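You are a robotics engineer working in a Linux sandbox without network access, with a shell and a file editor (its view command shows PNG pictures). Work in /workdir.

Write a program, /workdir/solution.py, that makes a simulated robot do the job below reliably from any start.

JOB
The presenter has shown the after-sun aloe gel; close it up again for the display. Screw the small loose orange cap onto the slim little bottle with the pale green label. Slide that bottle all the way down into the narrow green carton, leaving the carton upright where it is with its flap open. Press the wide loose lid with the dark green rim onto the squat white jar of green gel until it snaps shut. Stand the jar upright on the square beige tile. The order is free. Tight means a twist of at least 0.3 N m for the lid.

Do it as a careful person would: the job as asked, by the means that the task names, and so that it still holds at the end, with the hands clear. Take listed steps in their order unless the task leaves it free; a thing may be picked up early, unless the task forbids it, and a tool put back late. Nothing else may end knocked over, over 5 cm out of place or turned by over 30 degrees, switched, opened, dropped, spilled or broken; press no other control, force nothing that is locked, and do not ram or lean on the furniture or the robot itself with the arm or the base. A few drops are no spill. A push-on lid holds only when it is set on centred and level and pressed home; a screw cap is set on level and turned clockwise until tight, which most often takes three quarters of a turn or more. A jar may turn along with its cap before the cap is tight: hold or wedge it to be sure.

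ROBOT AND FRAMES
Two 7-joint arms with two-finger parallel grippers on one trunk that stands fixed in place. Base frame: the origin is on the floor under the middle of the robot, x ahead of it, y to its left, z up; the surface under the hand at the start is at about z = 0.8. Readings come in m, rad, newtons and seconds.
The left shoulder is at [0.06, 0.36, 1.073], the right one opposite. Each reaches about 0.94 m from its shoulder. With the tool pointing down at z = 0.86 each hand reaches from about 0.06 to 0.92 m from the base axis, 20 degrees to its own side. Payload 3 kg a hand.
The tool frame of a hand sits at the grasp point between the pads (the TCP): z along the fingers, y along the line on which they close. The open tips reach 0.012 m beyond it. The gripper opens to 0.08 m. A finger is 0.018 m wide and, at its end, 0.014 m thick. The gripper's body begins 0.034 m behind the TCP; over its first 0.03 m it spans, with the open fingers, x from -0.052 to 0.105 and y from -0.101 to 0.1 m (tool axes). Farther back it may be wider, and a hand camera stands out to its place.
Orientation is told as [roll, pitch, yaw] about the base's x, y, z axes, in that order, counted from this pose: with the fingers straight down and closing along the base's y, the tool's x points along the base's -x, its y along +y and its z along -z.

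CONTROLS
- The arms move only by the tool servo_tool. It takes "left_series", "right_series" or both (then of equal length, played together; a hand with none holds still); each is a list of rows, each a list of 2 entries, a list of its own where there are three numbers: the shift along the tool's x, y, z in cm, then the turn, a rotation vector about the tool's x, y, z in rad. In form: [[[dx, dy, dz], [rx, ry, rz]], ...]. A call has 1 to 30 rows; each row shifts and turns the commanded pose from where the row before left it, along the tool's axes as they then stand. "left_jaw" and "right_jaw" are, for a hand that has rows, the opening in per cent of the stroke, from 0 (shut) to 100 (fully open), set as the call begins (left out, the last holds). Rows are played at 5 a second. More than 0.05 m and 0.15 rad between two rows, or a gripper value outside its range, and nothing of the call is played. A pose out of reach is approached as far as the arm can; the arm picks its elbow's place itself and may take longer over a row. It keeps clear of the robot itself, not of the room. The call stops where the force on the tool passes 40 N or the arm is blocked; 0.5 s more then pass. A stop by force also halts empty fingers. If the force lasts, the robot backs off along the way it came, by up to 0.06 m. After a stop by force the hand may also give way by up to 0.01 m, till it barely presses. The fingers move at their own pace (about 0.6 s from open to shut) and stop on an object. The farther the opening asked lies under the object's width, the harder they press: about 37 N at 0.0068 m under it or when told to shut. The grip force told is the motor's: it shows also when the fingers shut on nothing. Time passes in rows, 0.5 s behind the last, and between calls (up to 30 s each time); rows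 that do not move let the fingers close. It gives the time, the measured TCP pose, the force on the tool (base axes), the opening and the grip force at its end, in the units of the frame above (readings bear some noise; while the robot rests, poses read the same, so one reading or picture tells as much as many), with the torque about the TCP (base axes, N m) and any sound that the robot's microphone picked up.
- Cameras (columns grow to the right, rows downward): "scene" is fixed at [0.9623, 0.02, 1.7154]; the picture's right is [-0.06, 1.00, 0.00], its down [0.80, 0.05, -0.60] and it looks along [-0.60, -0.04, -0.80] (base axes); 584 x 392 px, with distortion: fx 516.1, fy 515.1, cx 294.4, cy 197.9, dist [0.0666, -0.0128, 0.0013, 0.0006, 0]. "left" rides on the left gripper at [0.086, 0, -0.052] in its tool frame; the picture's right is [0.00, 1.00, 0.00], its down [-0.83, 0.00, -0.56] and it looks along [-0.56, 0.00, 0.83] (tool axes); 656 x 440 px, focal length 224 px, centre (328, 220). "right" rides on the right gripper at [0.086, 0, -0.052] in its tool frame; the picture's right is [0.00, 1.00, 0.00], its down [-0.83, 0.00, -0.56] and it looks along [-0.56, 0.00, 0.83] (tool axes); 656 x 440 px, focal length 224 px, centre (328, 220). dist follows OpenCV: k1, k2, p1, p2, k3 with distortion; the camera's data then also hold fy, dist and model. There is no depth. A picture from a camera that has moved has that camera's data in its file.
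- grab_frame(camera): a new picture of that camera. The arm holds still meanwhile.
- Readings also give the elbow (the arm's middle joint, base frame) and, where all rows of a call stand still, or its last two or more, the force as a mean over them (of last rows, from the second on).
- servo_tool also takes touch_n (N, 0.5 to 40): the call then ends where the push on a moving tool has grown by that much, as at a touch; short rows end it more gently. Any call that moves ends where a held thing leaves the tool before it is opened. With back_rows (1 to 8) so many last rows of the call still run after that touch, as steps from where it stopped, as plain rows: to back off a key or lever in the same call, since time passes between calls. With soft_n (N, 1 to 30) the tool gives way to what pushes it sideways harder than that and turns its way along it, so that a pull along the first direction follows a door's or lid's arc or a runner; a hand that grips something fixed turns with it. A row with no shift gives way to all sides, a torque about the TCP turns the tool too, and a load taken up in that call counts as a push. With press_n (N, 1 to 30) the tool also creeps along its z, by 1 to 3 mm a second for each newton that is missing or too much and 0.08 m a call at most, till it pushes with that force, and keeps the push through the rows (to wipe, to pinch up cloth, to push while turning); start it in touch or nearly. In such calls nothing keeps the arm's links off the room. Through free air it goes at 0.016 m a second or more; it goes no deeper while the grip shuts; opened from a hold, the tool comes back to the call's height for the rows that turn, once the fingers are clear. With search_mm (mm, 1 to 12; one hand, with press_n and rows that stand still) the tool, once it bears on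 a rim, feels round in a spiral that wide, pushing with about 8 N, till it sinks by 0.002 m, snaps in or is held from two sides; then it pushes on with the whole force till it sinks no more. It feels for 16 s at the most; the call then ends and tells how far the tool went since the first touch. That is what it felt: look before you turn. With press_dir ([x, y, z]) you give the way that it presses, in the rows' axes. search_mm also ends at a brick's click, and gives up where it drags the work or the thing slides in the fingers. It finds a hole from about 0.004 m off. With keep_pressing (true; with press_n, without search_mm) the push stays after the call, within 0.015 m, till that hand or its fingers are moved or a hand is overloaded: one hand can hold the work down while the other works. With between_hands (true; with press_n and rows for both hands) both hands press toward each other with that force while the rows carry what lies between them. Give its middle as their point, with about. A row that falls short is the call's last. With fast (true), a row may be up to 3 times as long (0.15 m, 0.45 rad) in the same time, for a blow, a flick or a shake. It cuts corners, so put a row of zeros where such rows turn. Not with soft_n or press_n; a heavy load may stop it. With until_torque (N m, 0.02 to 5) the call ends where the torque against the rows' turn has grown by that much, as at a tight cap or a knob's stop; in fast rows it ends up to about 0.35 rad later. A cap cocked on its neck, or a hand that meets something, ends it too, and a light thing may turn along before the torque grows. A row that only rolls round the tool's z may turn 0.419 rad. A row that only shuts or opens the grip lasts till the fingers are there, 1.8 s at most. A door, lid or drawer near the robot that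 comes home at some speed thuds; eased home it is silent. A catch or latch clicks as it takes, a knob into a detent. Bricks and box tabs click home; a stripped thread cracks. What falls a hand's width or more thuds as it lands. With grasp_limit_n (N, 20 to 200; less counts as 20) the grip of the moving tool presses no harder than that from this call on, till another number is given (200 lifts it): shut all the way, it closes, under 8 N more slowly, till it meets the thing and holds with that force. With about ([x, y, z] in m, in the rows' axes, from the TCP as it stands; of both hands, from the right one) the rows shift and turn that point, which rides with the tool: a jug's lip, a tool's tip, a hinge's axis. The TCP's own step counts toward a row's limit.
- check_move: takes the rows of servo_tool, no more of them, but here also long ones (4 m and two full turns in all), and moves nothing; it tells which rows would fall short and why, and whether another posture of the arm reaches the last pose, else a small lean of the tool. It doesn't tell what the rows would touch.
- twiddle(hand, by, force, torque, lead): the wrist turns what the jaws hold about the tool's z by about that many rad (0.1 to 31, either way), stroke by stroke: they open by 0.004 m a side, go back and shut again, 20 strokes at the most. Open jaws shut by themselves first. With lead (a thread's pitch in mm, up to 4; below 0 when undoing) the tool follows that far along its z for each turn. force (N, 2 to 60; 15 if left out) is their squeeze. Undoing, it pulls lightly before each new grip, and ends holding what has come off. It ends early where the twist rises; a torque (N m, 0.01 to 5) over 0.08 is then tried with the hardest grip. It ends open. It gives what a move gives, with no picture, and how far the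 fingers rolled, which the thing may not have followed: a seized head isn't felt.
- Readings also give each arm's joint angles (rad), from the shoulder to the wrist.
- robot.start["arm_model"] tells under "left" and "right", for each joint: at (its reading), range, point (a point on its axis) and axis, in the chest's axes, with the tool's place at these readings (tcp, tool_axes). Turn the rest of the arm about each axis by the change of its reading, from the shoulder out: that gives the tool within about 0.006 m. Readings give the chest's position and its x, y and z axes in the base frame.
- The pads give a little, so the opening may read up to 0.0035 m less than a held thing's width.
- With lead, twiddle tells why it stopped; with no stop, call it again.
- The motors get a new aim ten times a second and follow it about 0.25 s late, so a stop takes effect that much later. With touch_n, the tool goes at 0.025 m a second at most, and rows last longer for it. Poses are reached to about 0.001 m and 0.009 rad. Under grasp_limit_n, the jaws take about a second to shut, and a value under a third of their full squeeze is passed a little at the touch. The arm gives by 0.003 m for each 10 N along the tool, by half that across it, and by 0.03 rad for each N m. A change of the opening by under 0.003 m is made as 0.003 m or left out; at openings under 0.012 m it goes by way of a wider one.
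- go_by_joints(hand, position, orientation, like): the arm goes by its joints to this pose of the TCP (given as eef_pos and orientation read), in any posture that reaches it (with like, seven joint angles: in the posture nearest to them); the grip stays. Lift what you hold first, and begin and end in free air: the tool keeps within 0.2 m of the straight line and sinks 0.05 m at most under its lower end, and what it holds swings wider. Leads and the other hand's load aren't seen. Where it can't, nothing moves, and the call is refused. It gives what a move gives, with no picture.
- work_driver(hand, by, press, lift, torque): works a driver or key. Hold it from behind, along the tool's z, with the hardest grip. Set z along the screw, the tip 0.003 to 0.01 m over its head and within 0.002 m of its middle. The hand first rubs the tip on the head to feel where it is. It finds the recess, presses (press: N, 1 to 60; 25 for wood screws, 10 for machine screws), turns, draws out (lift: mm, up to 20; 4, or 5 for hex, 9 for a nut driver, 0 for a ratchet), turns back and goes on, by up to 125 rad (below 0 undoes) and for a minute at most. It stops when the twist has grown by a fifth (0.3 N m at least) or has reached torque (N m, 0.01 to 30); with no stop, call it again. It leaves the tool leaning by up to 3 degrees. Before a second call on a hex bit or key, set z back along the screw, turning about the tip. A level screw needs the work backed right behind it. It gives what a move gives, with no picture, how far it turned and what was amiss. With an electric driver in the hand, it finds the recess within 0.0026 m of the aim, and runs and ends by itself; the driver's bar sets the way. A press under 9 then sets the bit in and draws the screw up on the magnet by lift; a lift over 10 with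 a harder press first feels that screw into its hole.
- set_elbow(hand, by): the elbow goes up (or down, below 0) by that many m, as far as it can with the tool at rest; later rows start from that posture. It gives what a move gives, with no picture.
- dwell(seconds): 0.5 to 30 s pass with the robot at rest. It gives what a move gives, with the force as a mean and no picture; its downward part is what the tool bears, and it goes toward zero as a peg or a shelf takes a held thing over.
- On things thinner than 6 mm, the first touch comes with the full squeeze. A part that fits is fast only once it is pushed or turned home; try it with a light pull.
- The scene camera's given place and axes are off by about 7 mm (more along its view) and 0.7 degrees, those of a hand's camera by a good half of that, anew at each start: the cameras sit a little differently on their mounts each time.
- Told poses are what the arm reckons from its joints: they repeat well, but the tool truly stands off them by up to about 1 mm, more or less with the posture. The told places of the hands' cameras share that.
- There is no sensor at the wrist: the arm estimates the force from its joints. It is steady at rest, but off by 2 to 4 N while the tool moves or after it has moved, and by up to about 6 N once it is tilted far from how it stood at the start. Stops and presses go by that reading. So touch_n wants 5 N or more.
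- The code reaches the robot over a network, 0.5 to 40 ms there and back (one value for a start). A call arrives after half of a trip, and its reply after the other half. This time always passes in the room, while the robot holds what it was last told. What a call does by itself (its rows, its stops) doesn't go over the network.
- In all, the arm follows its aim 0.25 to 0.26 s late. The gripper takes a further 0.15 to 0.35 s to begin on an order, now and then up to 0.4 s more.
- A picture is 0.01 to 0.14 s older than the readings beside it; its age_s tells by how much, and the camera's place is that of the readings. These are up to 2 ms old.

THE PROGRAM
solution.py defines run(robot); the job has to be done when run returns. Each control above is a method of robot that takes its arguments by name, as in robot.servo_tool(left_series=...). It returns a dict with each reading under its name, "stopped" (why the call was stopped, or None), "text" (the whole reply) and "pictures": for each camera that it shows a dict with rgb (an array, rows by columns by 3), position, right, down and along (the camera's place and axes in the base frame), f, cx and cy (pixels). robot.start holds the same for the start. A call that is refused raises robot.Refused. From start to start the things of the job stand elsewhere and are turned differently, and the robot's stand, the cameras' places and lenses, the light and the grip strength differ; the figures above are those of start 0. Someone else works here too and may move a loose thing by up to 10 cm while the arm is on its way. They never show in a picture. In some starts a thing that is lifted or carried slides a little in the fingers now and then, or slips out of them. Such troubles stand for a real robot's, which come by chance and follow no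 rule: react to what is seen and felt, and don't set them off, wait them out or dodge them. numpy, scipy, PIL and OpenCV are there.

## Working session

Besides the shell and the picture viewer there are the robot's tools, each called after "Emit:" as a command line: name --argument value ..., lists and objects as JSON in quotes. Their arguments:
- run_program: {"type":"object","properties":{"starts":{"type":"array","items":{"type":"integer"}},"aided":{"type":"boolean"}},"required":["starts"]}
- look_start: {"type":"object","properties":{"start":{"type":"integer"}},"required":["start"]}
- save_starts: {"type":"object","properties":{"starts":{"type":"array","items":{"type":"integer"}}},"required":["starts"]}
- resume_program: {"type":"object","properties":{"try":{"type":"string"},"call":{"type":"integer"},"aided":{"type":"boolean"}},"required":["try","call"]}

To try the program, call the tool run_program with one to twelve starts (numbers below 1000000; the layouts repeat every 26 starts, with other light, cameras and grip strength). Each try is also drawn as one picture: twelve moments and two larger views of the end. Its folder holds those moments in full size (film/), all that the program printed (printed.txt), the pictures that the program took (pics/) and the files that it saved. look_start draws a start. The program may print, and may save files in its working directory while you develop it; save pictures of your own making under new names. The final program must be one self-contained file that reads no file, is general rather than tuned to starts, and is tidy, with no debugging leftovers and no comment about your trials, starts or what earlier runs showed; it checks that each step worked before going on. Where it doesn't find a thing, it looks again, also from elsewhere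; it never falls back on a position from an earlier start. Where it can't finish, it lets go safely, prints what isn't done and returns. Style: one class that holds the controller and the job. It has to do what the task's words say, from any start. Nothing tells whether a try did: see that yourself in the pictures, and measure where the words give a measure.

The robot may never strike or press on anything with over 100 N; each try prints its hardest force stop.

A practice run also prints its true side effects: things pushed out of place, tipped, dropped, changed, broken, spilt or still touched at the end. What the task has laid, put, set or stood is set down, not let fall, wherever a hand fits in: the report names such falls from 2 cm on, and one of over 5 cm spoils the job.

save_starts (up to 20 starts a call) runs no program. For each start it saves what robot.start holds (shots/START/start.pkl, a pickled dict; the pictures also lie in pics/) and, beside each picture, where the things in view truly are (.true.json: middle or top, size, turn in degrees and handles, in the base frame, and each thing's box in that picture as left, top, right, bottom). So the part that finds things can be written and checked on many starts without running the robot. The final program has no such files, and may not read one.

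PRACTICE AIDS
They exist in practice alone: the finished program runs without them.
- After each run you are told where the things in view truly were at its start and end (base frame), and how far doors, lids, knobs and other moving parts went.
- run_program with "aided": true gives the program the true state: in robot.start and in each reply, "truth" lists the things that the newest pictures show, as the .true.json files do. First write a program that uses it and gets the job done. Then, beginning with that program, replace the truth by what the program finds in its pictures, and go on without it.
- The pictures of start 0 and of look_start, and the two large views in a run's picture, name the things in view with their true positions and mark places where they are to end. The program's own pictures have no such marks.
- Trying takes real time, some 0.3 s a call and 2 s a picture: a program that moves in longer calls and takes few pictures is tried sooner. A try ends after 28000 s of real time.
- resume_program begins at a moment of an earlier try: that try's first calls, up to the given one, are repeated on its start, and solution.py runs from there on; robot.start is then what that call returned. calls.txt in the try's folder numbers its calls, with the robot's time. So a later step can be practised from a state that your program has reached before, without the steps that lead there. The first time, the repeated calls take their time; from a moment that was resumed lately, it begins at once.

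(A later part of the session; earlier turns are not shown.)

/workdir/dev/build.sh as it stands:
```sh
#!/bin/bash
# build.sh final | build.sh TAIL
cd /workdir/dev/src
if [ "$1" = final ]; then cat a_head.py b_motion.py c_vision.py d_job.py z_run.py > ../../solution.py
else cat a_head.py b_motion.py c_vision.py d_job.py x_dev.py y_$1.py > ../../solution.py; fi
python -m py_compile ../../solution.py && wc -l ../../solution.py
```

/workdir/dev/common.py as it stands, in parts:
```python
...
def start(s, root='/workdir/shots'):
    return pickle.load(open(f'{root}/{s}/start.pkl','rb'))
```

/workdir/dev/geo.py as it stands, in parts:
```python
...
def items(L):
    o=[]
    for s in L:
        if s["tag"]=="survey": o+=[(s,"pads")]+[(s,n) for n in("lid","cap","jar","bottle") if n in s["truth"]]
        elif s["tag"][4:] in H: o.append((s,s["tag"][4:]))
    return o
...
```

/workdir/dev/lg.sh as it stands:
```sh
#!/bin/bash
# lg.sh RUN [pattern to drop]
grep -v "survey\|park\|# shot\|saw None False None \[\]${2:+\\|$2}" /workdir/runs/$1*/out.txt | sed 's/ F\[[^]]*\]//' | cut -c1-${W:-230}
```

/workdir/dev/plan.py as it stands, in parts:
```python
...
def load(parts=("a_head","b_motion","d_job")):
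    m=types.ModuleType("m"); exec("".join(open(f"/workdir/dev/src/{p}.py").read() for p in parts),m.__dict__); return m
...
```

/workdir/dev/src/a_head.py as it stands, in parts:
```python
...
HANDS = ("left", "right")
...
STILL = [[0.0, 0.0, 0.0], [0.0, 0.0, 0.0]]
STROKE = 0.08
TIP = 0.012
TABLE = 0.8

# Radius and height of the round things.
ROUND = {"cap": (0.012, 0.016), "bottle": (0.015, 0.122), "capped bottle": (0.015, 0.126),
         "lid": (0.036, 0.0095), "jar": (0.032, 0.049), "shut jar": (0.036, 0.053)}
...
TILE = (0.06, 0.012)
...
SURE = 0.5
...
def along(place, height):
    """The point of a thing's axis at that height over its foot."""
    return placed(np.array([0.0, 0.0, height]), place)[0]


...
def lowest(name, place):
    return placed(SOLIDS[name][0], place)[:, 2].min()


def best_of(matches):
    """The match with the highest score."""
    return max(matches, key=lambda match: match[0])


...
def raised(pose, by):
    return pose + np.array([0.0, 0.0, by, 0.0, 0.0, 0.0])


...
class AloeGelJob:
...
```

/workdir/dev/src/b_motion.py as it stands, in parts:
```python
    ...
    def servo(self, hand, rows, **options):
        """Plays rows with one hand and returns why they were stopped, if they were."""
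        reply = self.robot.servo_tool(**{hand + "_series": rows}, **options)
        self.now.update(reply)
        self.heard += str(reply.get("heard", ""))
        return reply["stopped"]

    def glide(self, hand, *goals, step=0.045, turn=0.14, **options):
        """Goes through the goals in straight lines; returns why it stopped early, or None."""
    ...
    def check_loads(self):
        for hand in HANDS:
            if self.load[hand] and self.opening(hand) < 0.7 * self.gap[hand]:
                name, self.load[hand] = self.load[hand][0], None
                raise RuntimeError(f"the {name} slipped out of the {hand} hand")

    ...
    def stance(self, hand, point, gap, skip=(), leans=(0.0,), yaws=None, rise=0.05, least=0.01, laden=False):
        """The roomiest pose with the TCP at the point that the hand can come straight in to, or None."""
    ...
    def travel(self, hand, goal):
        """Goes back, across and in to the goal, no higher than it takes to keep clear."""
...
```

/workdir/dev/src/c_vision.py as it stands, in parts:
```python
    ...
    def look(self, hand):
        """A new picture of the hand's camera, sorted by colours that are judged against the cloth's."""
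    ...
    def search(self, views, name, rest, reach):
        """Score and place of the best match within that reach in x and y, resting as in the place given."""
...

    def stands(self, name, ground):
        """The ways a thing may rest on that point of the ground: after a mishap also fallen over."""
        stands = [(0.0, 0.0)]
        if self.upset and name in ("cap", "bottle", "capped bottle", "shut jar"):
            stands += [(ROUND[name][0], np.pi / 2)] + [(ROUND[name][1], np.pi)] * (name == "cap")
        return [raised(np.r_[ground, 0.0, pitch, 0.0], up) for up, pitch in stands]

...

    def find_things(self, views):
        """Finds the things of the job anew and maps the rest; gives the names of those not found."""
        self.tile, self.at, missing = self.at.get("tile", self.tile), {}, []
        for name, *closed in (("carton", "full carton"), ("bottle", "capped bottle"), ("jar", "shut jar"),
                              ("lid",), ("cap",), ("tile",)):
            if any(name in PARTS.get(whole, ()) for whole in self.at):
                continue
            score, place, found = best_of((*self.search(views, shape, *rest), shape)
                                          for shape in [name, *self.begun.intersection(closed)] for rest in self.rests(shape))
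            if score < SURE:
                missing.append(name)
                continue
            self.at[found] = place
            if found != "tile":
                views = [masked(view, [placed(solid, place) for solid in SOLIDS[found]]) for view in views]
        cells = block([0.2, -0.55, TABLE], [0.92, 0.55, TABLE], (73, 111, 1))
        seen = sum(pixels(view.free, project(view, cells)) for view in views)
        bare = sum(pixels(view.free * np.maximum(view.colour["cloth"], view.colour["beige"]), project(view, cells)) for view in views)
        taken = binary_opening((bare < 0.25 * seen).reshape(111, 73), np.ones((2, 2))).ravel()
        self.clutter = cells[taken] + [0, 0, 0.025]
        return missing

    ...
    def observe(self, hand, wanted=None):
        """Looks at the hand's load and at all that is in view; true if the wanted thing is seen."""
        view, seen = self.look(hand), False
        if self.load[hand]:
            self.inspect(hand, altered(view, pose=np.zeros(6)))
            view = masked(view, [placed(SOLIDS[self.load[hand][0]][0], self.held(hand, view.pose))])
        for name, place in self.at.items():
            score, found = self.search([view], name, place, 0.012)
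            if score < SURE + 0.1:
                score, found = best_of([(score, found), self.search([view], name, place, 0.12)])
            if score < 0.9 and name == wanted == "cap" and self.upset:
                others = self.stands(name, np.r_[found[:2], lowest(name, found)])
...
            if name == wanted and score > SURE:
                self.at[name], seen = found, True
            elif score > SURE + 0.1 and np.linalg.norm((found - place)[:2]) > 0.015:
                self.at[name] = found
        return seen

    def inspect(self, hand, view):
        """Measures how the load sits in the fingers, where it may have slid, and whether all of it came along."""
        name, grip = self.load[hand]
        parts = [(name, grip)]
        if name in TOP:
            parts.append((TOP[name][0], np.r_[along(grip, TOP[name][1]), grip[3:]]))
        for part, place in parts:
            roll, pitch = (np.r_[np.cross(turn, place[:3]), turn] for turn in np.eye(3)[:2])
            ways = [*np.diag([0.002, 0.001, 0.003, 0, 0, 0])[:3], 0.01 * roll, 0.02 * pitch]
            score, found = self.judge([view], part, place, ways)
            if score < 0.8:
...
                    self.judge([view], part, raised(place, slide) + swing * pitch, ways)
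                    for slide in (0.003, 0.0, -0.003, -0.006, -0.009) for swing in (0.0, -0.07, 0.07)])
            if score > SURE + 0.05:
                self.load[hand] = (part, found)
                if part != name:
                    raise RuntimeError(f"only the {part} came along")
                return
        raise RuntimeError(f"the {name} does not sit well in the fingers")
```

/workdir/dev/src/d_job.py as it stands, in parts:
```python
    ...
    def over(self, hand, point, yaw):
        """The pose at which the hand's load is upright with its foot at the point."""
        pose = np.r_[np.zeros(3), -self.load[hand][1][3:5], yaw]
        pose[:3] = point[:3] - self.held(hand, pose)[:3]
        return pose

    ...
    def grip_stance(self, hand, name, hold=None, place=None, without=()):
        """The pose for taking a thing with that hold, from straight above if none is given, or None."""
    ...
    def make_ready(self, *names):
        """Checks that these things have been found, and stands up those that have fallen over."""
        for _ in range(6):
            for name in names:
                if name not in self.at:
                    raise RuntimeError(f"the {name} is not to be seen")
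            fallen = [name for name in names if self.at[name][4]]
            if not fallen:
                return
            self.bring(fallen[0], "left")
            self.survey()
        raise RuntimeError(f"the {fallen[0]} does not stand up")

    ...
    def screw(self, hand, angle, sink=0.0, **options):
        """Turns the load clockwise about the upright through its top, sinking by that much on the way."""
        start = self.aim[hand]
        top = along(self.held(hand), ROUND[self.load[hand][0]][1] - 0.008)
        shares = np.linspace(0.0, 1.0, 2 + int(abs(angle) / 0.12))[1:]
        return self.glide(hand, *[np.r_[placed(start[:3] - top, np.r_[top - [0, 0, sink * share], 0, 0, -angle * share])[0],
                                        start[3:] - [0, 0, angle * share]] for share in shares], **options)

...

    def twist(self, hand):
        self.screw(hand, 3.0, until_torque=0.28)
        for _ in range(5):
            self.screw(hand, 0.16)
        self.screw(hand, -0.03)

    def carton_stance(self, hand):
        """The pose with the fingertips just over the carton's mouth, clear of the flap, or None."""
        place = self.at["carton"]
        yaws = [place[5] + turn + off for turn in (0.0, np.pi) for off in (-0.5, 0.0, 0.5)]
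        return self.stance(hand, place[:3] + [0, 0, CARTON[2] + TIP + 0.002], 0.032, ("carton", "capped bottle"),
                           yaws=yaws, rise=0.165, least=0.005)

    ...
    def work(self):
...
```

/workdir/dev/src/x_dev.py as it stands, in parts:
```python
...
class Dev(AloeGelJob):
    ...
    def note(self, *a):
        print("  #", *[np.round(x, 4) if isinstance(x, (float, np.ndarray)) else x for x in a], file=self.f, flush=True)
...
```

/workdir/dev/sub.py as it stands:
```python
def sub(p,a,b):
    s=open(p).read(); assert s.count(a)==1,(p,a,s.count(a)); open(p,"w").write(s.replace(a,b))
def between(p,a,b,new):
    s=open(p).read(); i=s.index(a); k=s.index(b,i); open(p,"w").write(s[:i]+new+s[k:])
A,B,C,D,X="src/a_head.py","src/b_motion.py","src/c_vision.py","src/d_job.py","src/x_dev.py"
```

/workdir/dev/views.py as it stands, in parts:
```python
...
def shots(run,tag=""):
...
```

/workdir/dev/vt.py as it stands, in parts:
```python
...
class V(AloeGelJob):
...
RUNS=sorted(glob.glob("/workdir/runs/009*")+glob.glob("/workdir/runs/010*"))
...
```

View /workdir/dev/v/a.png

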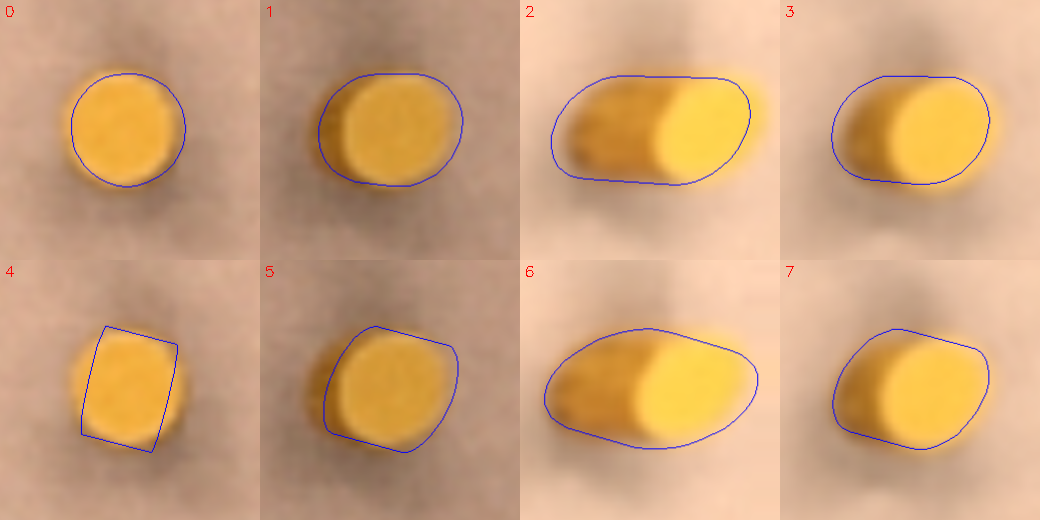

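```bash
cd /workdir/dev && python - <<'E'
from sub import *
sub(C,'''            if score < 0.9 and name == wanted == "cap" and self.upset:
                others = self.stands(name, np.r_[found[:2], lowest(name, found)])
                score, found = best_of([(score + 0.05, found)] + [self.search([view], name, rest, 0.02) for rest in others])
''','')
between(C,"    def stands(self","    def find_things",'''    def stands(self, name, ground, yaw=0.0):
        """The ways a thing may rest on that point of the ground: after a mishap also fallen over."""
        stands = [(0.0, 0.0)]
        if self.upset and name in ("cap", "bottle", "capped bottle", "shut jar"):
            stands += [(ROUND[name][0], np.pi / 2)] + [(ROUND[name][1], np.pi)] * (name == "cap")
        return [raised(np.r_[ground, 0.0, pitch, yaw], up) for up, pitch in stands]

    def rests(self, name):
        """Where to search for a thing, on the table and the tile, and how far around."""
        rests = [(rest, np.array([0.325, 0.52])) for rest in self.stands(name, [0.575, 0.0, TABLE])]
        if self.tile is not None and name in ROUND:
            rests += [(rest, TILE[0]) for rest in self.stands(name, along(self.tile, TILE[1]))]
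        return rests + [(self.tile, 0.012)] * (name == "tile" and self.tile is not None)

''')
sub(C,'''    def inspect(self''','''    def study_cap(self):
        """Tells from close by which way up the cap has come to rest."""
        place = self.at["cap"]
        ground = np.r_[along(place, 0.008)[:2], lowest("cap", place)]
        for hand in HANDS:
            pose = self.stance(hand, ground + [0, 0, 0.08], STROKE, ("cap",))
            if pose is not None:
                self.travel(hand, pose)
                view = self.look(hand)
                score, found = best_of(self.search([view], "cap", rest, 0.02) for rest in self.stands("cap", ground, place[5]))
                self.at["cap"] = found if score > SURE else place
                return

    def inspect(self''')
sub(D,'''            fallen = [name for name in names if self.at[name][4]]
''','''            if self.upset and "cap" in names:
                self.study_cap()
            fallen = [name for name in names if self.at[name][4]]
''')
E
cat > t12.py <<'E'
from vt import *
for r in RUNS+["/workdir/runs/013_start2001"]:
    j=V(); j.upset=True; out=[]
    for s in shots(r):
        if s["pose"] is None or s["cam"]=="scene": continue
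        v=j.view(s); t=s["truth"].get("cap")
        if t and t["centre"][2]<0.815 and s["pose"][2]<0.9 and np.linalg.norm(np.array(s["pose"][:2])-t["centre"][:2])<0.02:
            out.append([round(float(j.search([v],"cap",x,0.02)[0]),2) for x in j.stands("cap",[*t["centre"][:2],.8])[:2]])
    print(r[-4:],out[:2],end=" ")
E
python t12.py
```

```text
art0 [[0.99, 0.87]] art1 [[0.98, 0.52]] rt10 [[0.97, 0.42]] rt11 [[1.0, 0.91], [1.0, 0.83]] art2 [[0.84, 0.57], [0.99, 0.81]] art4 [[1.0, 0.91]] art8 [[1.0, 0.86]] art9 [[0.99, 0.88]] 1052 [[0.98, 0.61]] 1053 [[0.99, 0.84], [0.98, 0.53]] 1054 [[0.98, 0.88]] 1055 [[0.98, 0.84]] 1056 [[0.99, 0.89]] 1057 [[0.99, 0.91]] 1058 [] 1059 [[1.0, 0.89]] 1060 [[0.84, 0.38]] 1061 [[1.0, 0.92]] 2001 [[1.01, 0.93], [0.97, 0.52]] 
```

```bash
cd /workdir/dev && python - <<'E'
from sub import *
between(D,"    def twist(self","    def carton_stance",'''    def twist(self, hand):
        """Turns the cap on in steps till the wrist has felt it tight over several of them."""
        felt = [0.0] * 4
        for _ in range(24):
            self.screw(hand, 0.16)
            felt.append(self.now[hand + "_torque"][2])
            if len(felt) > 9 and np.mean(felt[-4:]) > TIGHT:
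                self.screw(hand, -0.03)
                return
        raise RuntimeError("the cap does not get tight")

''')
s=open(D).read().replace("        felt = [0.0] * 4\n","        felt = []\n").replace("len(felt) > 9","len(felt) > 5"); open(D,"w").write(s)
sub(A,"TABLE = 0.8\n","TABLE = 0.8\nTIGHT = 0.34\n")
E
cat > src/y_drop.py <<'E'


PLAN = ["capped bottle"]
class Drop(Dev):
    def __init__(self, robot):
        super().__init__(robot)
        self.rng = np.random.default_rng(int(robot.start["pictures"]["scene"]["rgb"].sum()) % 100000)
        self.plan = {n: int(self.rng.integers(1, 3)) if n == "capped bottle" else 1 for n in PLAN}
    def travel(self, hand, goal):
        n = self.load[hand] and self.load[hand][0]
        if n in self.plan:
            self.plan[n] -= 1
            if self.plan[n] == 0:
                share = self.rng.uniform(0.3, 0.9); part = self.aim[hand] + share * (goal - self.aim[hand]); part[2] = goal[2]
                super().travel(hand, part)
                self.note("DROP", n, share)
                self.glide(hand, part + (goal - part) * 0.9, step=0.02, **{hand + "_jaw": min(100, 100 * (self.gap[hand] + 0.004) / STROKE)})
                self.servo(hand, [STILL] * 3, **{hand + "_jaw": 100}); self.servo(hand, [STILL], **{hand + "_jaw": 0}); self.check_loads()
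        super().travel(hand, goal)


def run(robot):
    Drop(robot).work()
E
./build.sh drop
```

```text
1158 ../../solution.py
```

Emit:
run_program --starts '[2002,2003,2004,2005]' --aided true

```text
start 2002: the program ran to its end; ended at 808 s after 392 calls; force stops 0; side effects: gel box tipped; gel box was pushed out of place; picture: runs/016_start2002/film.png
truly, at the start (base frame, m): aloe gel bottle middle [0.443, 0.331, 0.861], turned -92.0 degrees; gel carton top [0.515, -0.185, 0.802], turned -111.0 degrees; aloe gel jar middle [0.54, 0.054, 0.825], turned -62.0 degrees; swatch tile middle [0.542, -0.335, 0.806], turned 140.0 degrees; gel carton tuck flap middle [0.569, -0.206, 0.95], turned to 19.5 degrees (shut 0.0, open 80.0); gel carton lid middle [0.552, -0.2, 0.94], turned to 170.0 degrees (shut 0.0, open 170.0); gel carton middle [0.515, -0.185, 0.868], turned -111.0 degrees; lid middle [0.6, -0.04, 0.805], turned -90.0 degrees; blue shuttlecock middle [0.705, -0.218, 0.821], turned 25.0 degrees; pink shuttlecock middle [0.718, -0.116, 0.821], turned -41.0 degrees; lid middle [0.43, 0.28, 0.808], turned -90.0 degrees; diving mask middle [0.767, -0.385, 0.85], turned -90.0 degrees; face mask sachet middle [0.798, 0.01, 0.807]; face mask sachet middle [0.8, 0.01, 0.802]; snorkel middle [0.786, -0.396, 0.824], turned -90.0 degrees; face mask sachet middle [0.762, 0.085, 0.804]
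truly, at the end (base frame, m): aloe gel bottle middle [0.719, -0.278, 0.815], turned 37.0 degrees; gel carton top [0.506, -0.182, 0.82], turned -112.0 degrees; aloe gel jar middle [0.545, -0.335, 0.837], turned -89.0 degrees; swatch tile middle [0.542, -0.335, 0.806], turned 140.0 degrees; water mist bottle trigger middle [0.53, -0.619, 0.98], turned to -0.0 degrees (shut 0.0, open 20.0); water mist bottle middle [0.53, -0.65, 0.912], turned -90.0 degrees; makeup brush middle [0.37, -0.58, 0.816], turned -70.0 degrees
truly, parts that move: gel carton tuck flap turns from 0 (shut) to 80 (open) degrees: 19.5 at the start, 19.5 to 20.7 on the way, 20.6 at the end; gel carton lid turns from 0 (shut) to 170 (open) degrees: 170 at the start, 143.1 to 170 on the way, 143.1 at the end; water mist bottle trigger turns from 0 (shut) to 20 (open) degrees: -0 at the start, -0 to -0 on the way, -0 at the end; face mask box lid turns from 0 (shut) to 170 (open) degrees: -0 at the start, -0 to -0 on the way, -0 at the end; body mask box lid turns from 0 (shut) to 170 (open) degrees: -0 at the start, -0 to -0 on the way, -0 at the end
Setback: the capped bottle slipped out of the left hand
Setback: the carton is not to be seen
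Setback: the carton is not to be seen
Setback: the carton is not to be seen
Setback: the carton is not to be seen
Setback: the carton is not to be seen
Setback: the carton is not to be seen
Setback: the carton is not to be seen
Setback: the carton is not to be seen
Setback: the carton is not to be seen
Not done: the bottle is not capped and in its carton

start 2003: the program ran to its end; ended at 617 s after 310 calls; force stops 0; side effects: none; picture: runs/016_start2003/film.png
truly, at the start (base frame, m): aloe gel bottle middle [0.438, 0.263, 0.861], turned 27.0 degrees; gel carton top [0.527, 0.11, 0.802], turned -2.0 degrees; aloe gel jar middle [0.568, 0.254, 0.825], turned 178.0 degrees; swatch tile middle [0.452, -0.205, 0.806], turned -12.0 degrees; gel carton lid middle [0.529, 0.15, 0.94], turned to 170.0 degrees (shut 0.0, open 170.0); gel carton tuck flap middle [0.529, 0.168, 0.95], turned to 19.5 degrees (shut 0.0, open 80.0); lid middle [0.48, 0.33, 0.808], turned -90.0 degrees; gel carton middle [0.527, 0.11, 0.868], turned -2.0 degrees; lid middle [0.65, 0.01, 0.805], turned -90.0 degrees; pink shuttlecock middle [0.768, -0.066, 0.821], turned -41.0 degrees; blue shuttlecock middle [0.755, -0.168, 0.821], turned 25.0 degrees; face mask sachet middle [0.848, 0.06, 0.807]; face mask box lid middle [1.004, -0.005, 1.005], turned to -0.0 degrees (shut 0.0, open 170.0); face mask sachet middle [0.85, 0.06, 0.802]; face mask sachet middle [0.812, 0.135, 0.804]; diving mask middle [0.817, -0.336, 0.85], turned -90.0 degrees
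truly, at the end (base frame, m): aloe gel bottle middle [0.535, 0.176, 0.861], turned 129.0 degrees; gel carton top [0.527, 0.11, 0.802], turned -2.0 degrees; aloe gel jar middle [0.455, -0.209, 0.837], turned 138.0 degrees; swatch tile middle [0.452, -0.205, 0.806], turned -12.0 degrees; water mist bottle trigger middle [0.58, -0.569, 0.98], turned to -0.0 degrees (shut 0.0, open 20.0); makeup brush middle [0.42, -0.53, 0.816], turned -70.0 degrees; water mist bottle middle [0.58, -0.6, 0.912], turned -90.0 degrees
truly, parts that move: gel carton lid turns from 0 (shut) to 170 (open) degrees: 170 at the start, 170 to 170 on the way, 170 at the end; gel carton tuck flap turns from 0 (shut) to 80 (open) degrees: 19.5 at the start, 19.5 to 19.6 on the way, 19.6 at the end; face mask box lid turns from 0 (shut) to 170 (open) degrees: -0 at the start, -0 to -0 on the way, -0 at the end; water mist bottle trigger turns from 0 (shut) to 20 (open) degrees: -0 at the start, -0 to -0 on the way, -0 at the end; body mask box lid turns from 0 (shut) to 170 (open) degrees: -0 at the start, -0 to -0 on the way, -0 at the end
Setback: the capped bottle slipped out of the left hand
Setback: the right hand did not arrive: out of reach
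Setback: the capped bottle is hemmed in
Setback: the capped bottle is hemmed in
Setback: the capped bottle is hemmed in
Setback: the capped bottle is hemmed in
Setback: the capped bottle is hemmed in
Setback: the capped bottle is hemmed in
Setback: the capped bottle is hemmed in
Setback: the capped bottle is hemmed in
Not done: the bottle is not capped and in its carton

start 2004: the program ran to its end; ended at 290 s after 169 calls; force stops 0; side effects: none; picture: runs/016_start2004/film.png
truly, at the start (base frame, m): aloe gel bottle middle [0.348, -0.008, 0.861], turned -176.0 degrees; gel carton top [0.395, 0.246, 0.802], turned -26.0 degrees; aloe gel jar middle [0.526, 0.191, 0.825], turned 179.0 degrees; swatch tile middle [0.4, -0.232, 0.806], turned 174.0 degrees; gel carton tuck flap middle [0.42, 0.298, 0.95], turned to 19.5 degrees (shut 0.0, open 80.0); gel carton lid middle [0.413, 0.282, 0.94], turned to 170.0 degrees (shut 0.0, open 170.0); gel carton middle [0.395, 0.246, 0.868], turned -26.0 degrees; lid middle [0.43, 0.33, 0.808], turned -90.0 degrees; blue shuttlecock middle [0.705, -0.168, 0.821], turned 25.0 degrees; pink shuttlecock middle [0.718, -0.066, 0.821], turned -41.0 degrees; lid middle [0.6, 0.01, 0.805], turned -90.0 degrees; diving mask middle [0.767, -0.336, 0.85], turned -90.0 degrees; snorkel middle [0.786, -0.346, 0.824], turned -90.0 degrees; face mask box lid middle [0.954, -0.005, 1.005], turned to -0.0 degrees (shut 0.0, open 170.0); face mask sachet middle [0.77, 0.252, 0.802]; face mask sachet middle [0.798, 0.06, 0.807]
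truly, at the end (base frame, m): gel carton top [0.395, 0.246, 0.802], turned -26.0 degrees; aloe gel jar middle [0.398, -0.229, 0.837], turned 160.0 degrees; swatch tile middle [0.4, -0.232, 0.806], turned 174.0 degrees; water mist bottle trigger middle [0.53, -0.569, 0.98], turned to -0.0 degrees (shut 0.0, open 20.0); gel carton tuck flap middle [0.42, 0.298, 0.95], turned to 19.5 degrees (shut 0.0, open 80.0); water mist bottle middle [0.53, -0.6, 0.912], turned -90.0 degrees; gel carton lid middle [0.413, 0.282, 0.94], turned to 170.0 degrees (shut 0.0, open 170.0); makeup brush middle [0.37, -0.53, 0.816], turned -70.0 degrees; lid middle [0.395, 0.247, 0.919], turned -132.0 degrees
truly, parts that move: gel carton tuck flap turns from 0 (shut) to 80 (open) degrees: 19.5 at the start, 19.5 to 19.5 on the way, 19.5 at the end; gel carton lid turns from 0 (shut) to 170 (open) degrees: 170 at the start, 170 to 170 on the way, 170 at the end; face mask box lid turns from 0 (shut) to 170 (open) degrees: -0 at the start, -0 to -0 on the way, -0 at the end; body mask box lid turns from 0 (shut) to 170 (open) degrees: -0 at the start, -0 to -0 on the way, -0 at the end; water mist bottle trigger turns from 0 (shut) to 20 (open) degrees: -0 at the start, -0 to -0 on the way, -0 at the end
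Setback: the left hand cannot get at the cap
Setback: the capped bottle slipped out of the left hand

start 2005: the program ran to its end; ended at 279 s after 167 calls; force stops 0; side effects: none; picture: runs/016_start2005/film.png
truly, at the start (base frame, m): aloe gel bottle middle [0.499, 0.115, 0.861], turned -162.0 degrees; gel carton top [0.34, -0.241, 0.802], turned 134.0 degrees; aloe gel jar middle [0.432, 0.134, 0.825], turned 93.0 degrees; swatch tile middle [0.466, -0.046, 0.806], turned -178.0 degrees; lid middle [0.43, 0.28, 0.808], turned -90.0 degrees; blue shuttlecock middle [0.705, -0.218, 0.821], turned 25.0 degrees; pink shuttlecock middle [0.718, -0.116, 0.821], turned -41.0 degrees; lid middle [0.6, -0.04, 0.805], turned -90.0 degrees; gel carton lid middle [0.311, -0.269, 0.94], turned to 170.0 degrees (shut 0.0, open 170.0); gel carton tuck flap middle [0.299, -0.281, 0.95], turned to 19.5 degrees (shut 0.0, open 80.0); diving mask middle [0.767, -0.386, 0.85], turned -90.0 degrees; gel carton middle [0.34, -0.241, 0.868], turned 134.0 degrees; face mask box lid middle [0.954, -0.055, 1.005], turned to -0.0 degrees (shut 0.0, open 170.0); snorkel middle [0.786, -0.396, 0.824], turned -90.0 degrees; face mask sachet middle [0.798, 0.01, 0.807]; face mask sachet middle [0.8, 0.01, 0.802]
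truly, at the end (base frame, m): gel carton top [0.34, -0.241, 0.802], turned 135.0 degrees; aloe gel jar middle [0.466, -0.045, 0.837], turned 77.0 degrees; swatch tile middle [0.466, -0.046, 0.806], turned -178.0 degrees; water mist bottle trigger middle [0.53, -0.619, 0.98], turned to -0.0 degrees (shut 0.0, open 20.0); gel carton tuck flap middle [0.299, -0.282, 0.95], turned to 19.6 degrees (shut 0.0, open 80.0); water mist bottle middle [0.53, -0.65, 0.912], turned -90.0 degrees; gel carton lid middle [0.312, -0.269, 0.94], turned to 170.0 degrees (shut 0.0, open 170.0); makeup brush middle [0.37, -0.58, 0.816], turned -70.0 degrees; lid middle [0.339, -0.24, 0.919], turned -133.0 degrees
truly, parts that move: gel carton lid turns from 0 (shut) to 170 (open) degrees: 170 at the start, 170 to 170 on the way, 170 at the end; gel carton tuck flap turns from 0 (shut) to 80 (open) degrees: 19.5 at the start, 19.5 to 19.6 on the way, 19.6 at the end; face mask box lid turns from 0 (shut) to 170 (open) degrees: -0 at the start, -0 to -0 on the way, -0 at the end; body mask box lid turns from 0 (shut) to 170 (open) degrees: -0 at the start, -0 to -0 on the way, -0 at the end; water mist bottle trigger turns from 0 (shut) to 20 (open) degrees: -0 at the start, -0 to -0 on the way, -0 at the end
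Setback: the capped bottle slipped out of the left hand
Setback: the right hand cannot get at the tile
```

```bash
cd /workdir/dev && for s in 2003 2004 2005; do echo == $s; ./lg.sh 016_start$s | sed "s/ Tz[^ ]*//; s/'carton.*'capped bottle'/cb/; s/, '\(shut jar\|jar\|lid\|tile\)'.*//" | awk '/DROP/{f=1} f' | grep -v "stand_jar\|shut_jar\|lid\|twist" | cut -c1-170 | head -${N:-32}; done
```

```text
== 2003
  # DROP capped bottle 0.4727
53 t89 tighten_cap/travel l [0.5493,-0.0245,1.0077][0.008,0.003,0.341] o0.0277 g0.1   thud bottle[0.535,0.176,0.861]y129t0 cap[0.535,0.176,0.918]y-83t0
54 t90 tighten_cap/travel l [0.5498,-0.0239,1.008][0.005,0.003,0.341] o0.0799 g0.0    
55 t92 tighten_cap/travel l [0.5498,-0.0239,1.008][0.005,0.003,0.341] o0.0 g24.2    
  # SETBACK RuntimeError: the capped bottle slipped out of the left hand
  # found {'carton': (0.95, [0.3, 0.7, 0.0], 0.0)
  # found {cb: (0.74, [1.0, -0.0, 0.0], 0.0)
78 t143 pick/jaws r [0.3294,-0.5599,1.1992][0.002,0.001,-0.002] o0.08 g0.0    
79 t147 travel/travel r [0.6504,0.0112,1.0008][-0.002,0.0,1.518] o0.08 g0.1    
81 t149 travel/travel r [0.6512,0.0101,0.8546][-0.005,0.0,1.517] o0.08 g0.1    
83 t150 take/pick r [0.6496,0.0102,0.8322][0.002,-0.005,1.526] o0.08 g0.1    
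84 t152 pick/touch r [0.6502,0.0104,0.8144][0.002,0.0,1.52] o0.08 g0.0    
85 t153 pick/jaws r [0.65,0.0106,0.8137][0.002,0.0,1.52] o0.0709 g33.6    
  # saw jar True (0.92, [-0.2, -0.2, -0.5]) []
  # SETBACK RuntimeError: the right hand did not arrive: out of reach
101 t176 release/jaws r [0.6793,-0.0013,0.8558][-0.005,-0.004,1.309] o0.08 g0.0    jar[0.679,-0.002,0.825]y148t0
  # found {'carton': (0.95, [0.6, 0.4, 0.0], 0.0)
  # found {cb: (0.81, [1.2, -0.0, 0.0], 0.0)
  # SETBACK RuntimeError: the capped bottle is hemmed in
  # found {'carton': (0.96, [0.4, 0.4, 0.0], 0.0)
  # found {cb: (0.75, [1.1, -0.3, 0.0], 0.0)
144 t272 pick/jaws r [0.3303,-0.5603,1.1996][0.0,-0.004,-0.001] o0.08 g0.0    
145 t276 travel/travel r [0.6797,-0.0018,1.0005][-0.005,0.0,0.44] o0.08 g0.2    
  # saw shut jar True (0.9, [0.4, 0.6, -0.5]) []
147 t277 travel/travel r [0.6799,-0.0009,0.89][0.0,-0.002,0.44] o0.08 g0.0    
  # saw shut jar True (0.79, [-0.2, 0.0, -0.5]) []
149 t279 take/pick r [0.6793,-0.002,0.8687][0.005,-0.002,0.438] o0.08 g0.0    
150 t280 pick/touch r [0.6785,-0.0021,0.8493][-0.002,0.0,0.438] o0.08 g0.2    
  # held shut jar 0.99 [ 0.0012 -0.     -0.0502  0.0001 -0.0042  0.    ] [0.5, -0.2, -0.5]
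  # held shut jar 0.95 [ 0.0016 -0.0002 -0.0503 -0.0019 -0.0097  0.    ] [0.4, -0.4, -1.0]
  # saw tile True (0.92, [0.8, -3.0, 0.0]) []
  # SETBACK RuntimeError: the capped bottle is hemmed in
== 2004
  # DROP capped bottle 0.3329
123 t216 approach/travel l [0.4028,0.2293,1.1148][-0.002,0.0,1.019] o0.0283 g0.0   thud bottle[0.45,0.112,0.861]y85t0 cap[0.45,0.112,0.918]y-122t0
124 t217 approach/travel l [0.4026,0.2289,1.1151][0.0,0.0,1.021] o0.08 g0.0    cap[0.45,0.112,0.917]y-122t0
125 t219 approach/travel l [0.4026,0.2289,1.1151][0.0,0.0,1.021] o0.0 g33.7    
  # SETBACK RuntimeError: the capped bottle slipped out of the left hand
  # found {cb: (0.85, [0.9, 0.0, 0.0], 0.0)
139 t243 pick/jaws l [0.3294,0.5605,1.198][0.0,0.0,0.0] o0.0437 g0.0    
140 t247 travel/travel l [0.4514,0.1127,0.9999][0.0,-0.005,-1.344] o0.0437 g0.1    
  # saw capped bottle True (0.87, [0.2, -0.5, 0.0]) []
142 t249 travel/travel l [0.4502,0.1114,0.9639][0.0,-0.005,-1.352] o0.0437 g0.1    
  # saw capped bottle True (0.9, [0.2, -0.3, 0.0]) []
144 t250 take/pick l [0.4502,0.1114,0.9417][0.005,0.002,-1.353] o0.0437 g0.0    
145 t251 pick/touch l [0.4502,0.1112,0.9238][0.004,0.004,-1.353] o0.0437 g0.0    
146 t253 pick/jaws l [0.4503,0.1114,0.9238][-0.005,0.0,-1.354] o0.0227 g44.4    bottle[0.451,0.112,0.861]y85t0
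147 t254 take/pick l [0.4505,0.1114,0.9493][-0.005,0.0,-1.353] o0.0227 g43.6    bottle[0.451,0.112,0.886]y85t0 cap[0.451,0.112,0.943]y-122t0
148 t255 take/pick l [0.4503,0.1118,0.9831][-0.007,0.002,-1.353] o0.0227 g44.0    bottle[0.451,0.112,0.92]y85t0 cap[0.451,0.112,0.977]y-122t0
  # held capped bottle 0.87 [ 0.0013  0.0004 -0.1245  0.0027 -0.0069  0.    ] [-0.7, -1.0, -0.4]
150 t258 travel/travel l [0.3953,0.245,1.1148][0.005,0.0,-1.522] o0.0227 g44.5    bottle[0.396,0.245,1.052]y75t1 cap[0.395,0.245,1.108]y-132t1
  # held capped bottle 0.91 [ 0.0013  0.0005 -0.1246  0.004  -0.0059  0.    ] [-0.1, -0.9, -0.8]
  # saw carton True (1.0, [-0.1, -1.1, 0.0]) []
152 t260 pack_bottle/box_bottle l [0.3947,0.2448,1.0681][-0.002,0.004,-1.522] o0.0227 g44.0    bottle[0.395,0.245,1.005]y75t0 cap[0.395,0.245,1.062]y-132t0
153 t266 box_bottle/touch l [0.394,0.2456,0.9509][-0.002,0.004,-1.522] o0.0227 g44.2    bottle[0.394,0.246,0.888]y75t0 cap[0.394,0.246,0.945]y-132t0
154 t267 release/jaws l [0.3942,0.2461,0.9509][-0.002,0.004,-1.522] o0.0317 g0.0    bottle[0.395,0.247,0.863]y75t0 cap[0.395,0.247,0.919]y-132t0
  # found {'full carton': (0.94, [0.8, -0.7, 0.0], 0.0)
== 2005
  # DROP capped bottle 0.3541
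58 t104 approach/travel l [0.3557,-0.2211,1.1153][-0.002,0.002,-1.771] o0.0278 g0.0   thud bottle[0.488,-0.05,0.873]y4t0 cap[0.488,-0.05,0.929]y-84t0
59 t106 approach/travel l [0.3555,-0.2207,1.115][-0.002,0.0,-1.77] o0.0795 g0.1    
60 t107 approach/travel l [0.3554,-0.2207,1.115][-0.002,0.0,-1.77] o0.0 g28.8    
  # SETBACK RuntimeError: the capped bottle slipped out of the left hand
  # found {cb: (0.81, [-0.7, -0.1, 0.0], 0.0)
74 t136 pick/jaws r [0.3307,-0.56,1.1988][0.002,-0.002,-0.004] o0.0799 g0.0    
75 t141 travel/travel r [0.5995,-0.0391,1.0][-0.002,0.0,2.37] o0.0799 g0.0    
77 t143 travel/travel r [0.6003,-0.0397,0.8541][-0.002,0.0,2.37] o0.0799 g0.1    
79 t145 take/pick r [0.5997,-0.0391,0.8316][-0.002,-0.002,2.37] o0.0799 g0.1    
80 t146 pick/touch r [0.6005,-0.0395,0.8142][-0.002,0.0,2.361] o0.0799 g0.2    
81 t148 pick/jaws r [0.6005,-0.0395,0.8142][-0.002,0.0,2.361] o0.071 g36.6    
  # saw jar True (0.96, [-0.3, -0.1, -0.5]) []
  # SETBACK RuntimeError: the right hand cannot get at the tile
  # held shut jar 0.78 [ 0.0011 -0.0011 -0.0582 -0.0132 -0.007   0.    ] [0.1, 0.6, -0.8]
103 t177 let_go/put r [0.4395,0.1401,0.9071][0.0,0.007,2.756] o0.0799 g0.1    
  # found {cb: (0.82, [-0.6, -0.2, 0.0], 0.0)
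119 t208 pick/jaws l [0.3294,0.56,1.1976][-0.007,-0.003,0.003] o0.044 g0.1    
120 t212 travel/travel l [0.4891,-0.0492,1.0014][-0.007,-0.005,-1.025] o0.044 g0.1    
  # saw capped bottle True (0.91, [-0.4, 0.1, 0.0]) []
122 t214 travel/travel l [0.4877,-0.0516,0.9765][0.003,0.001,-1.024] o0.044 g0.0    
  # saw capped bottle True (0.92, [-0.2, -0.3, 0.0]) []
124 t215 take/pick l [0.4876,-0.0507,0.9541][0.003,0.001,-1.024] o0.044 g0.0    
125 t217 pick/touch l [0.4879,-0.0506,0.9361][0.003,0.001,-1.024] o0.044 g0.1    
126 t218 pick/jaws l [0.4876,-0.0507,0.9358][-0.003,-0.003,-1.024] o0.0226 g36.8    cap[0.488,-0.05,0.93]y-84t0
127 t219 take/pick l [0.4877,-0.0501,0.9615][-0.003,-0.003,-1.024] o0.0226 g36.4    bottle[0.488,-0.05,0.899]y4t0 cap[0.488,-0.05,0.955]y-84t0
128 t220 take/pick l [0.4879,-0.0501,0.9948][-0.003,-0.002,-1.024] o0.0226 g36.8    bottle[0.488,-0.05,0.932]y4t0 cap[0.488,-0.049,0.989]y-84t0
  # held capped bottle 0.89 [-0.      0.0004 -0.1239  0.0029  0.001   0.    ] [0.0, -0.2, -0.1]
130 t223 travel/travel l [0.3387,-0.2414,1.1147][0.0,0.005,-1.903] o0.0226 g37.2    bottle[0.339,-0.241,1.052]y-46t0 cap[0.339,-0.241,1.109]y-134t0
  # held capped bottle 0.9 [ 1.000e-04  3.000e-04 -1.237e-01  2.100e-03 -9.000e-04  0.000e+00] [-1.1, -0.2, -0.0]
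  # saw carton True (0.95, [-0.4, -0.2, 0.0]) []
132 t225 pack_bottle/box_bottle l [0.3397,-0.2411,1.0677][0.0,0.003,-1.899] o0.0226 g36.9    bottle[0.34,-0.241,1.005]y-46t0 cap[0.34,-0.241,1.061]y-134t0
```

View /workdir/runs/016_start2003/film.png

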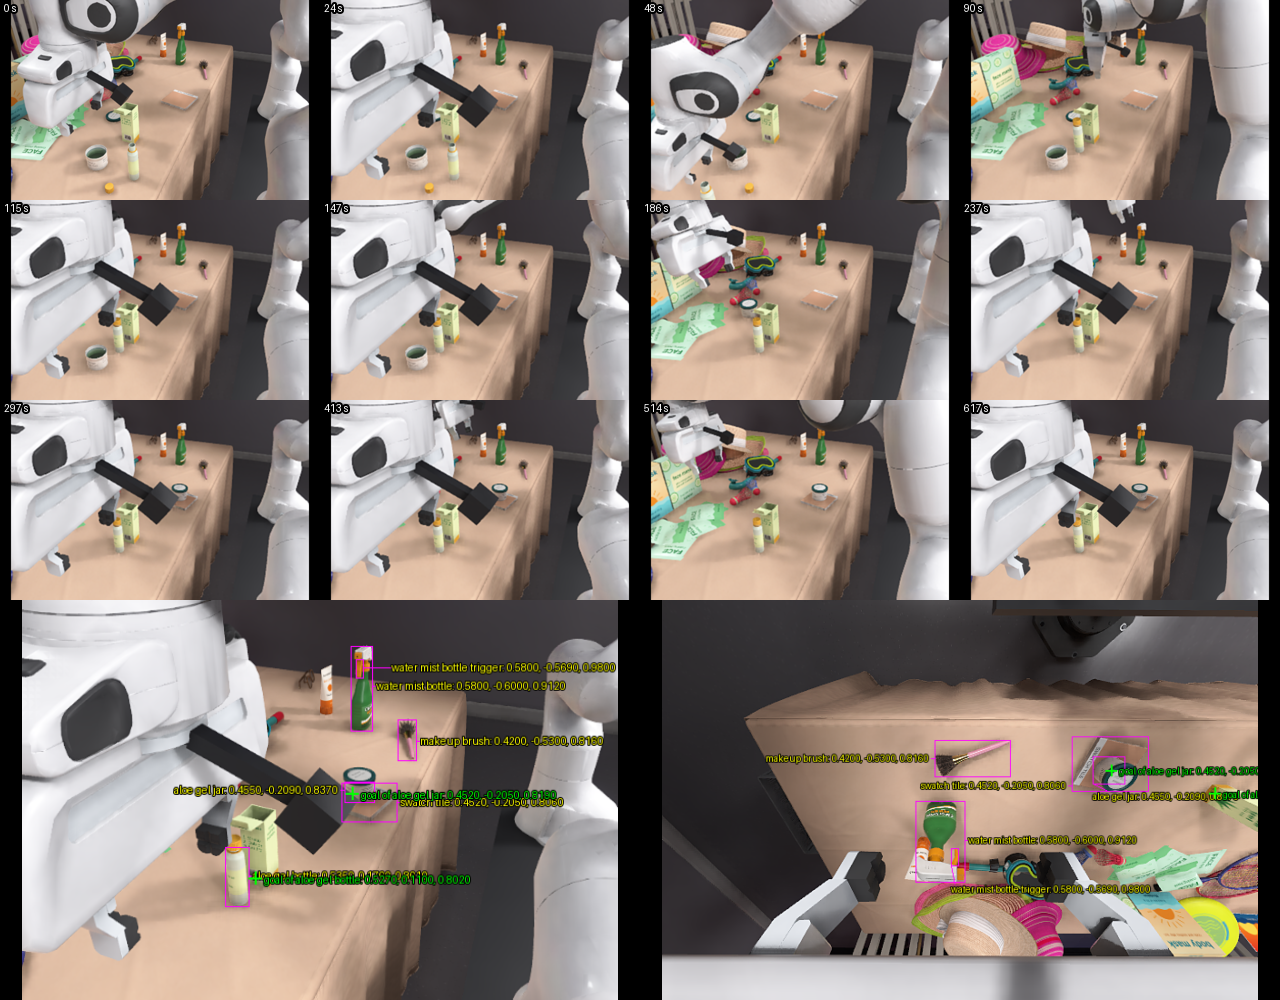

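```bash
cd /workdir/dev && grep -B9 -A6 "SETBACK.*right hand did not" ../runs/016_start2003/out.txt | cut -c1-200; grep -B5 "SETBACK.*cannot get at the cap" ../runs/016_start2004/out.txt | cut -c1-200;  grep -A2 "DROP" ../runs/016_start2002/out.txt | cut -c1-300; grep -h twist ../runs/016*/out.txt | sed 's/.*Tz//; s/ o.*//' | tr '\n' ' '
```

```text
  # held lid 0.96 [-0.0004 -0.0001 -0.0139  0.0007 -0.0041  0.    ] [0.0, 0.4, 0.3]
  # saw jar True (0.92, [-0.2, -0.2, -0.5]) []
91 t161 shut_jar/set_on r [0.568,0.2539,0.8678][0.001,0.0,1.841] F[0.4,1.9,0.0] Tz-0.13/0.06 o0.0709 g33.5    lid[0.568,0.253,0.859]y-72t0
92 t163 set_on/touch r [0.5681,0.2545,0.8586][0.002,0.009,1.842] F[0.0,2.4,1.0] Tz-0.1/0.08 o0.0709 g34.1  TOUCH  lid[0.568,0.254,0.85]y-72t0
93 t164 stand_jar/shut_jar r [0.5683,0.2549,0.8583][0.002,0.007,1.842] F[-0.9,1.2,5.1] Tz-0.12/0.08 o0.0709 g33.9    lid[0.568,0.254,0.849]y-72t0
94 t165 stand_jar/shut_jar r [0.5685,0.255,0.8581][0.0,0.005,1.841] F[-2.0,0.1,9.8] Tz-0.11/0.08 o0.0709 g33.4    lid[0.569,0.255,0.849]y-72t0
95 t166 stand_jar/shut_jar r [0.5681,0.2546,0.8569][0.002,0.004,1.841] F[-2.1,0.7,11.8] Tz-0.09/0.08 o0.0709 g34.5   snap jar[0.568,0.254,0.824]y178t0 lid[0.568,0.254,0.848]y-72t0
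96 t168 stand_jar/shut_jar r [0.5676,0.2538,0.8814][0.003,0.0,1.842] F[1.7,1.4,0.6] Tz-0.2/0.08 o0.0709 g33.6    jar[0.568,0.254,0.849]y178t0 lid[0.568,0.254,0.872]y-72t0
97 t169 travel/travel r [0.5664,0.2527,0.9966][0.003,0.0,1.84] F[1.8,2.5,0.8] Tz-0.17/0.03 o0.0709 g33.4    jar[0.566,0.252,0.964]y178t0 lid[0.566,0.252,0.988]y-72t0
  # SETBACK RuntimeError: the right hand did not arrive: out of reach
98 t170 let_go/let_go r [0.5653,0.2512,1.0054][0.002,0.0,1.84] F[-1.6,2.3,0.2] Tz-0.2/0.06 o0.0709 g33.3    jar[0.565,0.251,0.973]y178t0 lid[0.565,0.251,0.997]y-72t0
99 t174 travel/travel r [0.6796,-0.0005,0.8566][-0.004,-0.004,1.311] F[-2.6,0.1,16.2] Tz-0.13/0.01 o0.071 g33.6    jar[0.68,-0.001,0.824]y148t0 lid[0.68,-0.001,0.848]y-102t0
100 t175 let_go/touch r [0.6796,-0.0012,0.8566][-0.005,-0.004,1.309] F[0.8,1.7,0.0] Tz-0.21/-0.01 o0.0709 g34.0  TOUCH  jar[0.68,-0.002,0.825]y148t0 lid[0.679,-0.002,0.848]y-102t0
101 t176 release/jaws r [0.6793,-0.0013,0.8558][-0.005,-0.004,1.309] F[1.4,0.4,-0.5] Tz-0.18/0.0 o0.08 g0.0    jar[0.679,-0.002,0.825]y148t0
102 t178 let_go/park r [0.678,-0.0016,1.0596][-0.005,-0.002,1.309] F[1.0,1.4,1.8] Tz-0.19/-0.03 o0.08 g0.0    
103 t182 let_go/park r [0.3299,-0.5585,1.2006][0.0,0.003,0.0] F[0.7,2.3,0.9] Tz-0.14/-0.02 o0.08 g0.1    
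30 t53 travel/travel l [0.5401,0.4207,0.8471][0.0,-0.43,-1.182] F[0.1,-0.3,1.7] Tz0.14/-0.04 o0.0226 g43.9    cap[0.54,0.422,0.838]y-48t1
31 t55 put/touch l [0.54,0.4197,0.8175][-0.002,-0.417,-1.183] F[-0.7,0.6,1.6] Tz0.1/0.05 o0.0226 g43.7  TOUCH  cap[0.54,0.421,0.808]y-48t2
32 t56 release/jaws l [0.54,0.4198,0.8175][-0.002,-0.417,-1.183] F[-0.6,0.5,1.6] Tz0.08/0.05 o0.0436 g0.0    cap[0.539,0.421,0.808]y-48t0
33 t57 bring/put l [0.5328,0.4394,0.8622][-0.002,-0.415,-1.182] F[0.8,-0.4,0.3] Tz0.03/0.12 o0.0436 g0.0    
34 t58 pick/jaws l [0.5329,0.4389,0.8623][-0.002,-0.417,-1.183] F[0.5,-0.5,0.6] Tz0.04/0.08 o0.0436 g0.1    
  # SETBACK RuntimeError: the left hand cannot get at the cap
  # DROP capped bottle 0.8643
74 t115 approach/travel l [0.5144,-0.1816,1.1151][-0.004,0.0,-0.869] F[0.0,0.9,-0.7] Tz-0.09/-0.13 o0.0278 g0.1    bottle[0.719,-0.279,0.815]y38t90 carton[0.566,-0.206,0.833]y-112t78 cap[0.754,-0.323,0.815]y-142t90
75 t117 approach/travel l [0.5144,-0.1816,1.1152][-0.004,-0.002,-0.869] F[-0.1,0.7,-0.7] Tz-0.09/-0.12 o0.0795 g0.1    bottle[0.719,-0.278,0.815]y37t90 cap[0.753,-0.323,0.815]y-143t90
0.05/-0.05 0.15/-0.16 0.26/-0.13 0.15/-0.12 0.44/-0.33 0.3/-0.41 0.5/-0.47 0.2/-0.17 0.27/-0.04 0.38/-0.24 0.37/0.09 0.66/-0.26 0.78/-0.75 0.69/-0.69 0.39/-0.43 0.17/0.37 0.4/0.25 0.25/0.26 0.4/-0.08 0.53/0.09 0.35/0.29 0.08/0.41 
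```

```bash
cd /workdir/dev && ls ../shots | head -3; cat > t13.py <<'E'
from vt import *
import pickle
st=pickle.load(open("/workdir/shots/2/start.pkl","rb"))
class R: start=st
j=AloeGelJob(R())
S=json.load(open("/workdir/runs/016_start2004/shots.json"))
for s in S[4:8]: print(s["tag"],s["load"],{k:np.round(v,3).tolist() for k,v in s["at"].items() if k in("cap","carton")})
j.at={k:np.array(v) for k,v in S[6]["at"].items()}
for xy in ((.54,.42),(.538,.421),(.541,.422),(.53,.42)):
    j.at["cap"]=np.array([*xy,.8,0,0,0]); print(xy,j.grip_stance("left","cap"))
E
python t13.py; sed -n 17,30p ../runs/016_start2004/out.txt | cut -c1-220
```

```text
0
1
10
observe/observe None {'carton': [0.396, 0.246, 0.8, 0.0, 0.0, 1.117], 'cap': [0.431, 0.33, 0.8, 0.0, 0.0, 0.0]}
observe/observe None {'carton': [0.402, 0.262, 0.8, 0.0, 0.0, 1.152], 'cap': [0.429, 0.328, 0.8, 0.0, 0.0, 0.0]}
observe/observe None {'carton': [0.402, 0.262, 0.8, 0.0, 0.0, 1.152], 'cap': [0.429, 0.328, 0.8, 0.0, 0.0, 0.0]}
observe/observe None {'carton': [0.402, 0.262, 0.8, 0.0, 0.0, 1.152], 'cap': [0.429, 0.329, 0.8, 0.0, 0.0, 0.0]}
(0.54, 0.42) None
(0.538, 0.421) None
(0.541, 0.422) None
(0.53, 0.42) None
16 t35 travel/travel l [0.4592,0.3778,0.9939][-0.004,-0.298,-2.089] F[-0.2,0.7,1.1] Tz0.02/0.06 o0.0439 g0.2    
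  # shot 4 observe/observe
  # saw cap True (0.98, [-0.7, -1.6, 0.0]) [('MOVED', 'carton', 0.74, [7.2, 15.7, 0.0])]
18 t37 travel/travel l [0.4564,0.4045,0.9843][0.002,-0.456,-1.914] F[0.0,-0.2,1.5] Tz0.08/0.06 o0.0439 g0.0    
  # shot 5 observe/observe
  # saw cap True (0.99, [-0.6, -2.0, 0.0]) []
20 t40 travel/travel l [0.4356,0.3445,0.8536][-0.002,-0.452,-1.925] F[0.8,0.5,-0.5] Tz0.04/-0.03 o0.0439 g0.0    
  # shot 6 observe/observe
  # saw cap True (0.87, [-0.6, -1.1, 0.0]) [('MOVED', 'jar', 0.7, [18.9, -73.9, -0.5])]
22 t43 travel/travel l [0.4357,0.3448,0.8533][0.002,-0.454,-1.919] F[0.8,0.5,1.4] Tz-0.03/-0.01 o0.0439 g0.1    
  # shot 7 observe/observe
  # saw cap True (0.88, [-0.5, -1.2, 0.0]) []
24 t45 bring/pick l [0.4317,0.3359,0.8341][0.0,-0.445,-1.918] F[1.0,0.8,0.9] Tz0.03/0.01 o0.0439 g0.1    
25 t46 pick/touch l [0.4289,0.329,0.8172][0.0,-0.445,-1.918] F[0.9,0.9,1.6] Tz0.02/-0.02 o0.0439 g0.2    
```

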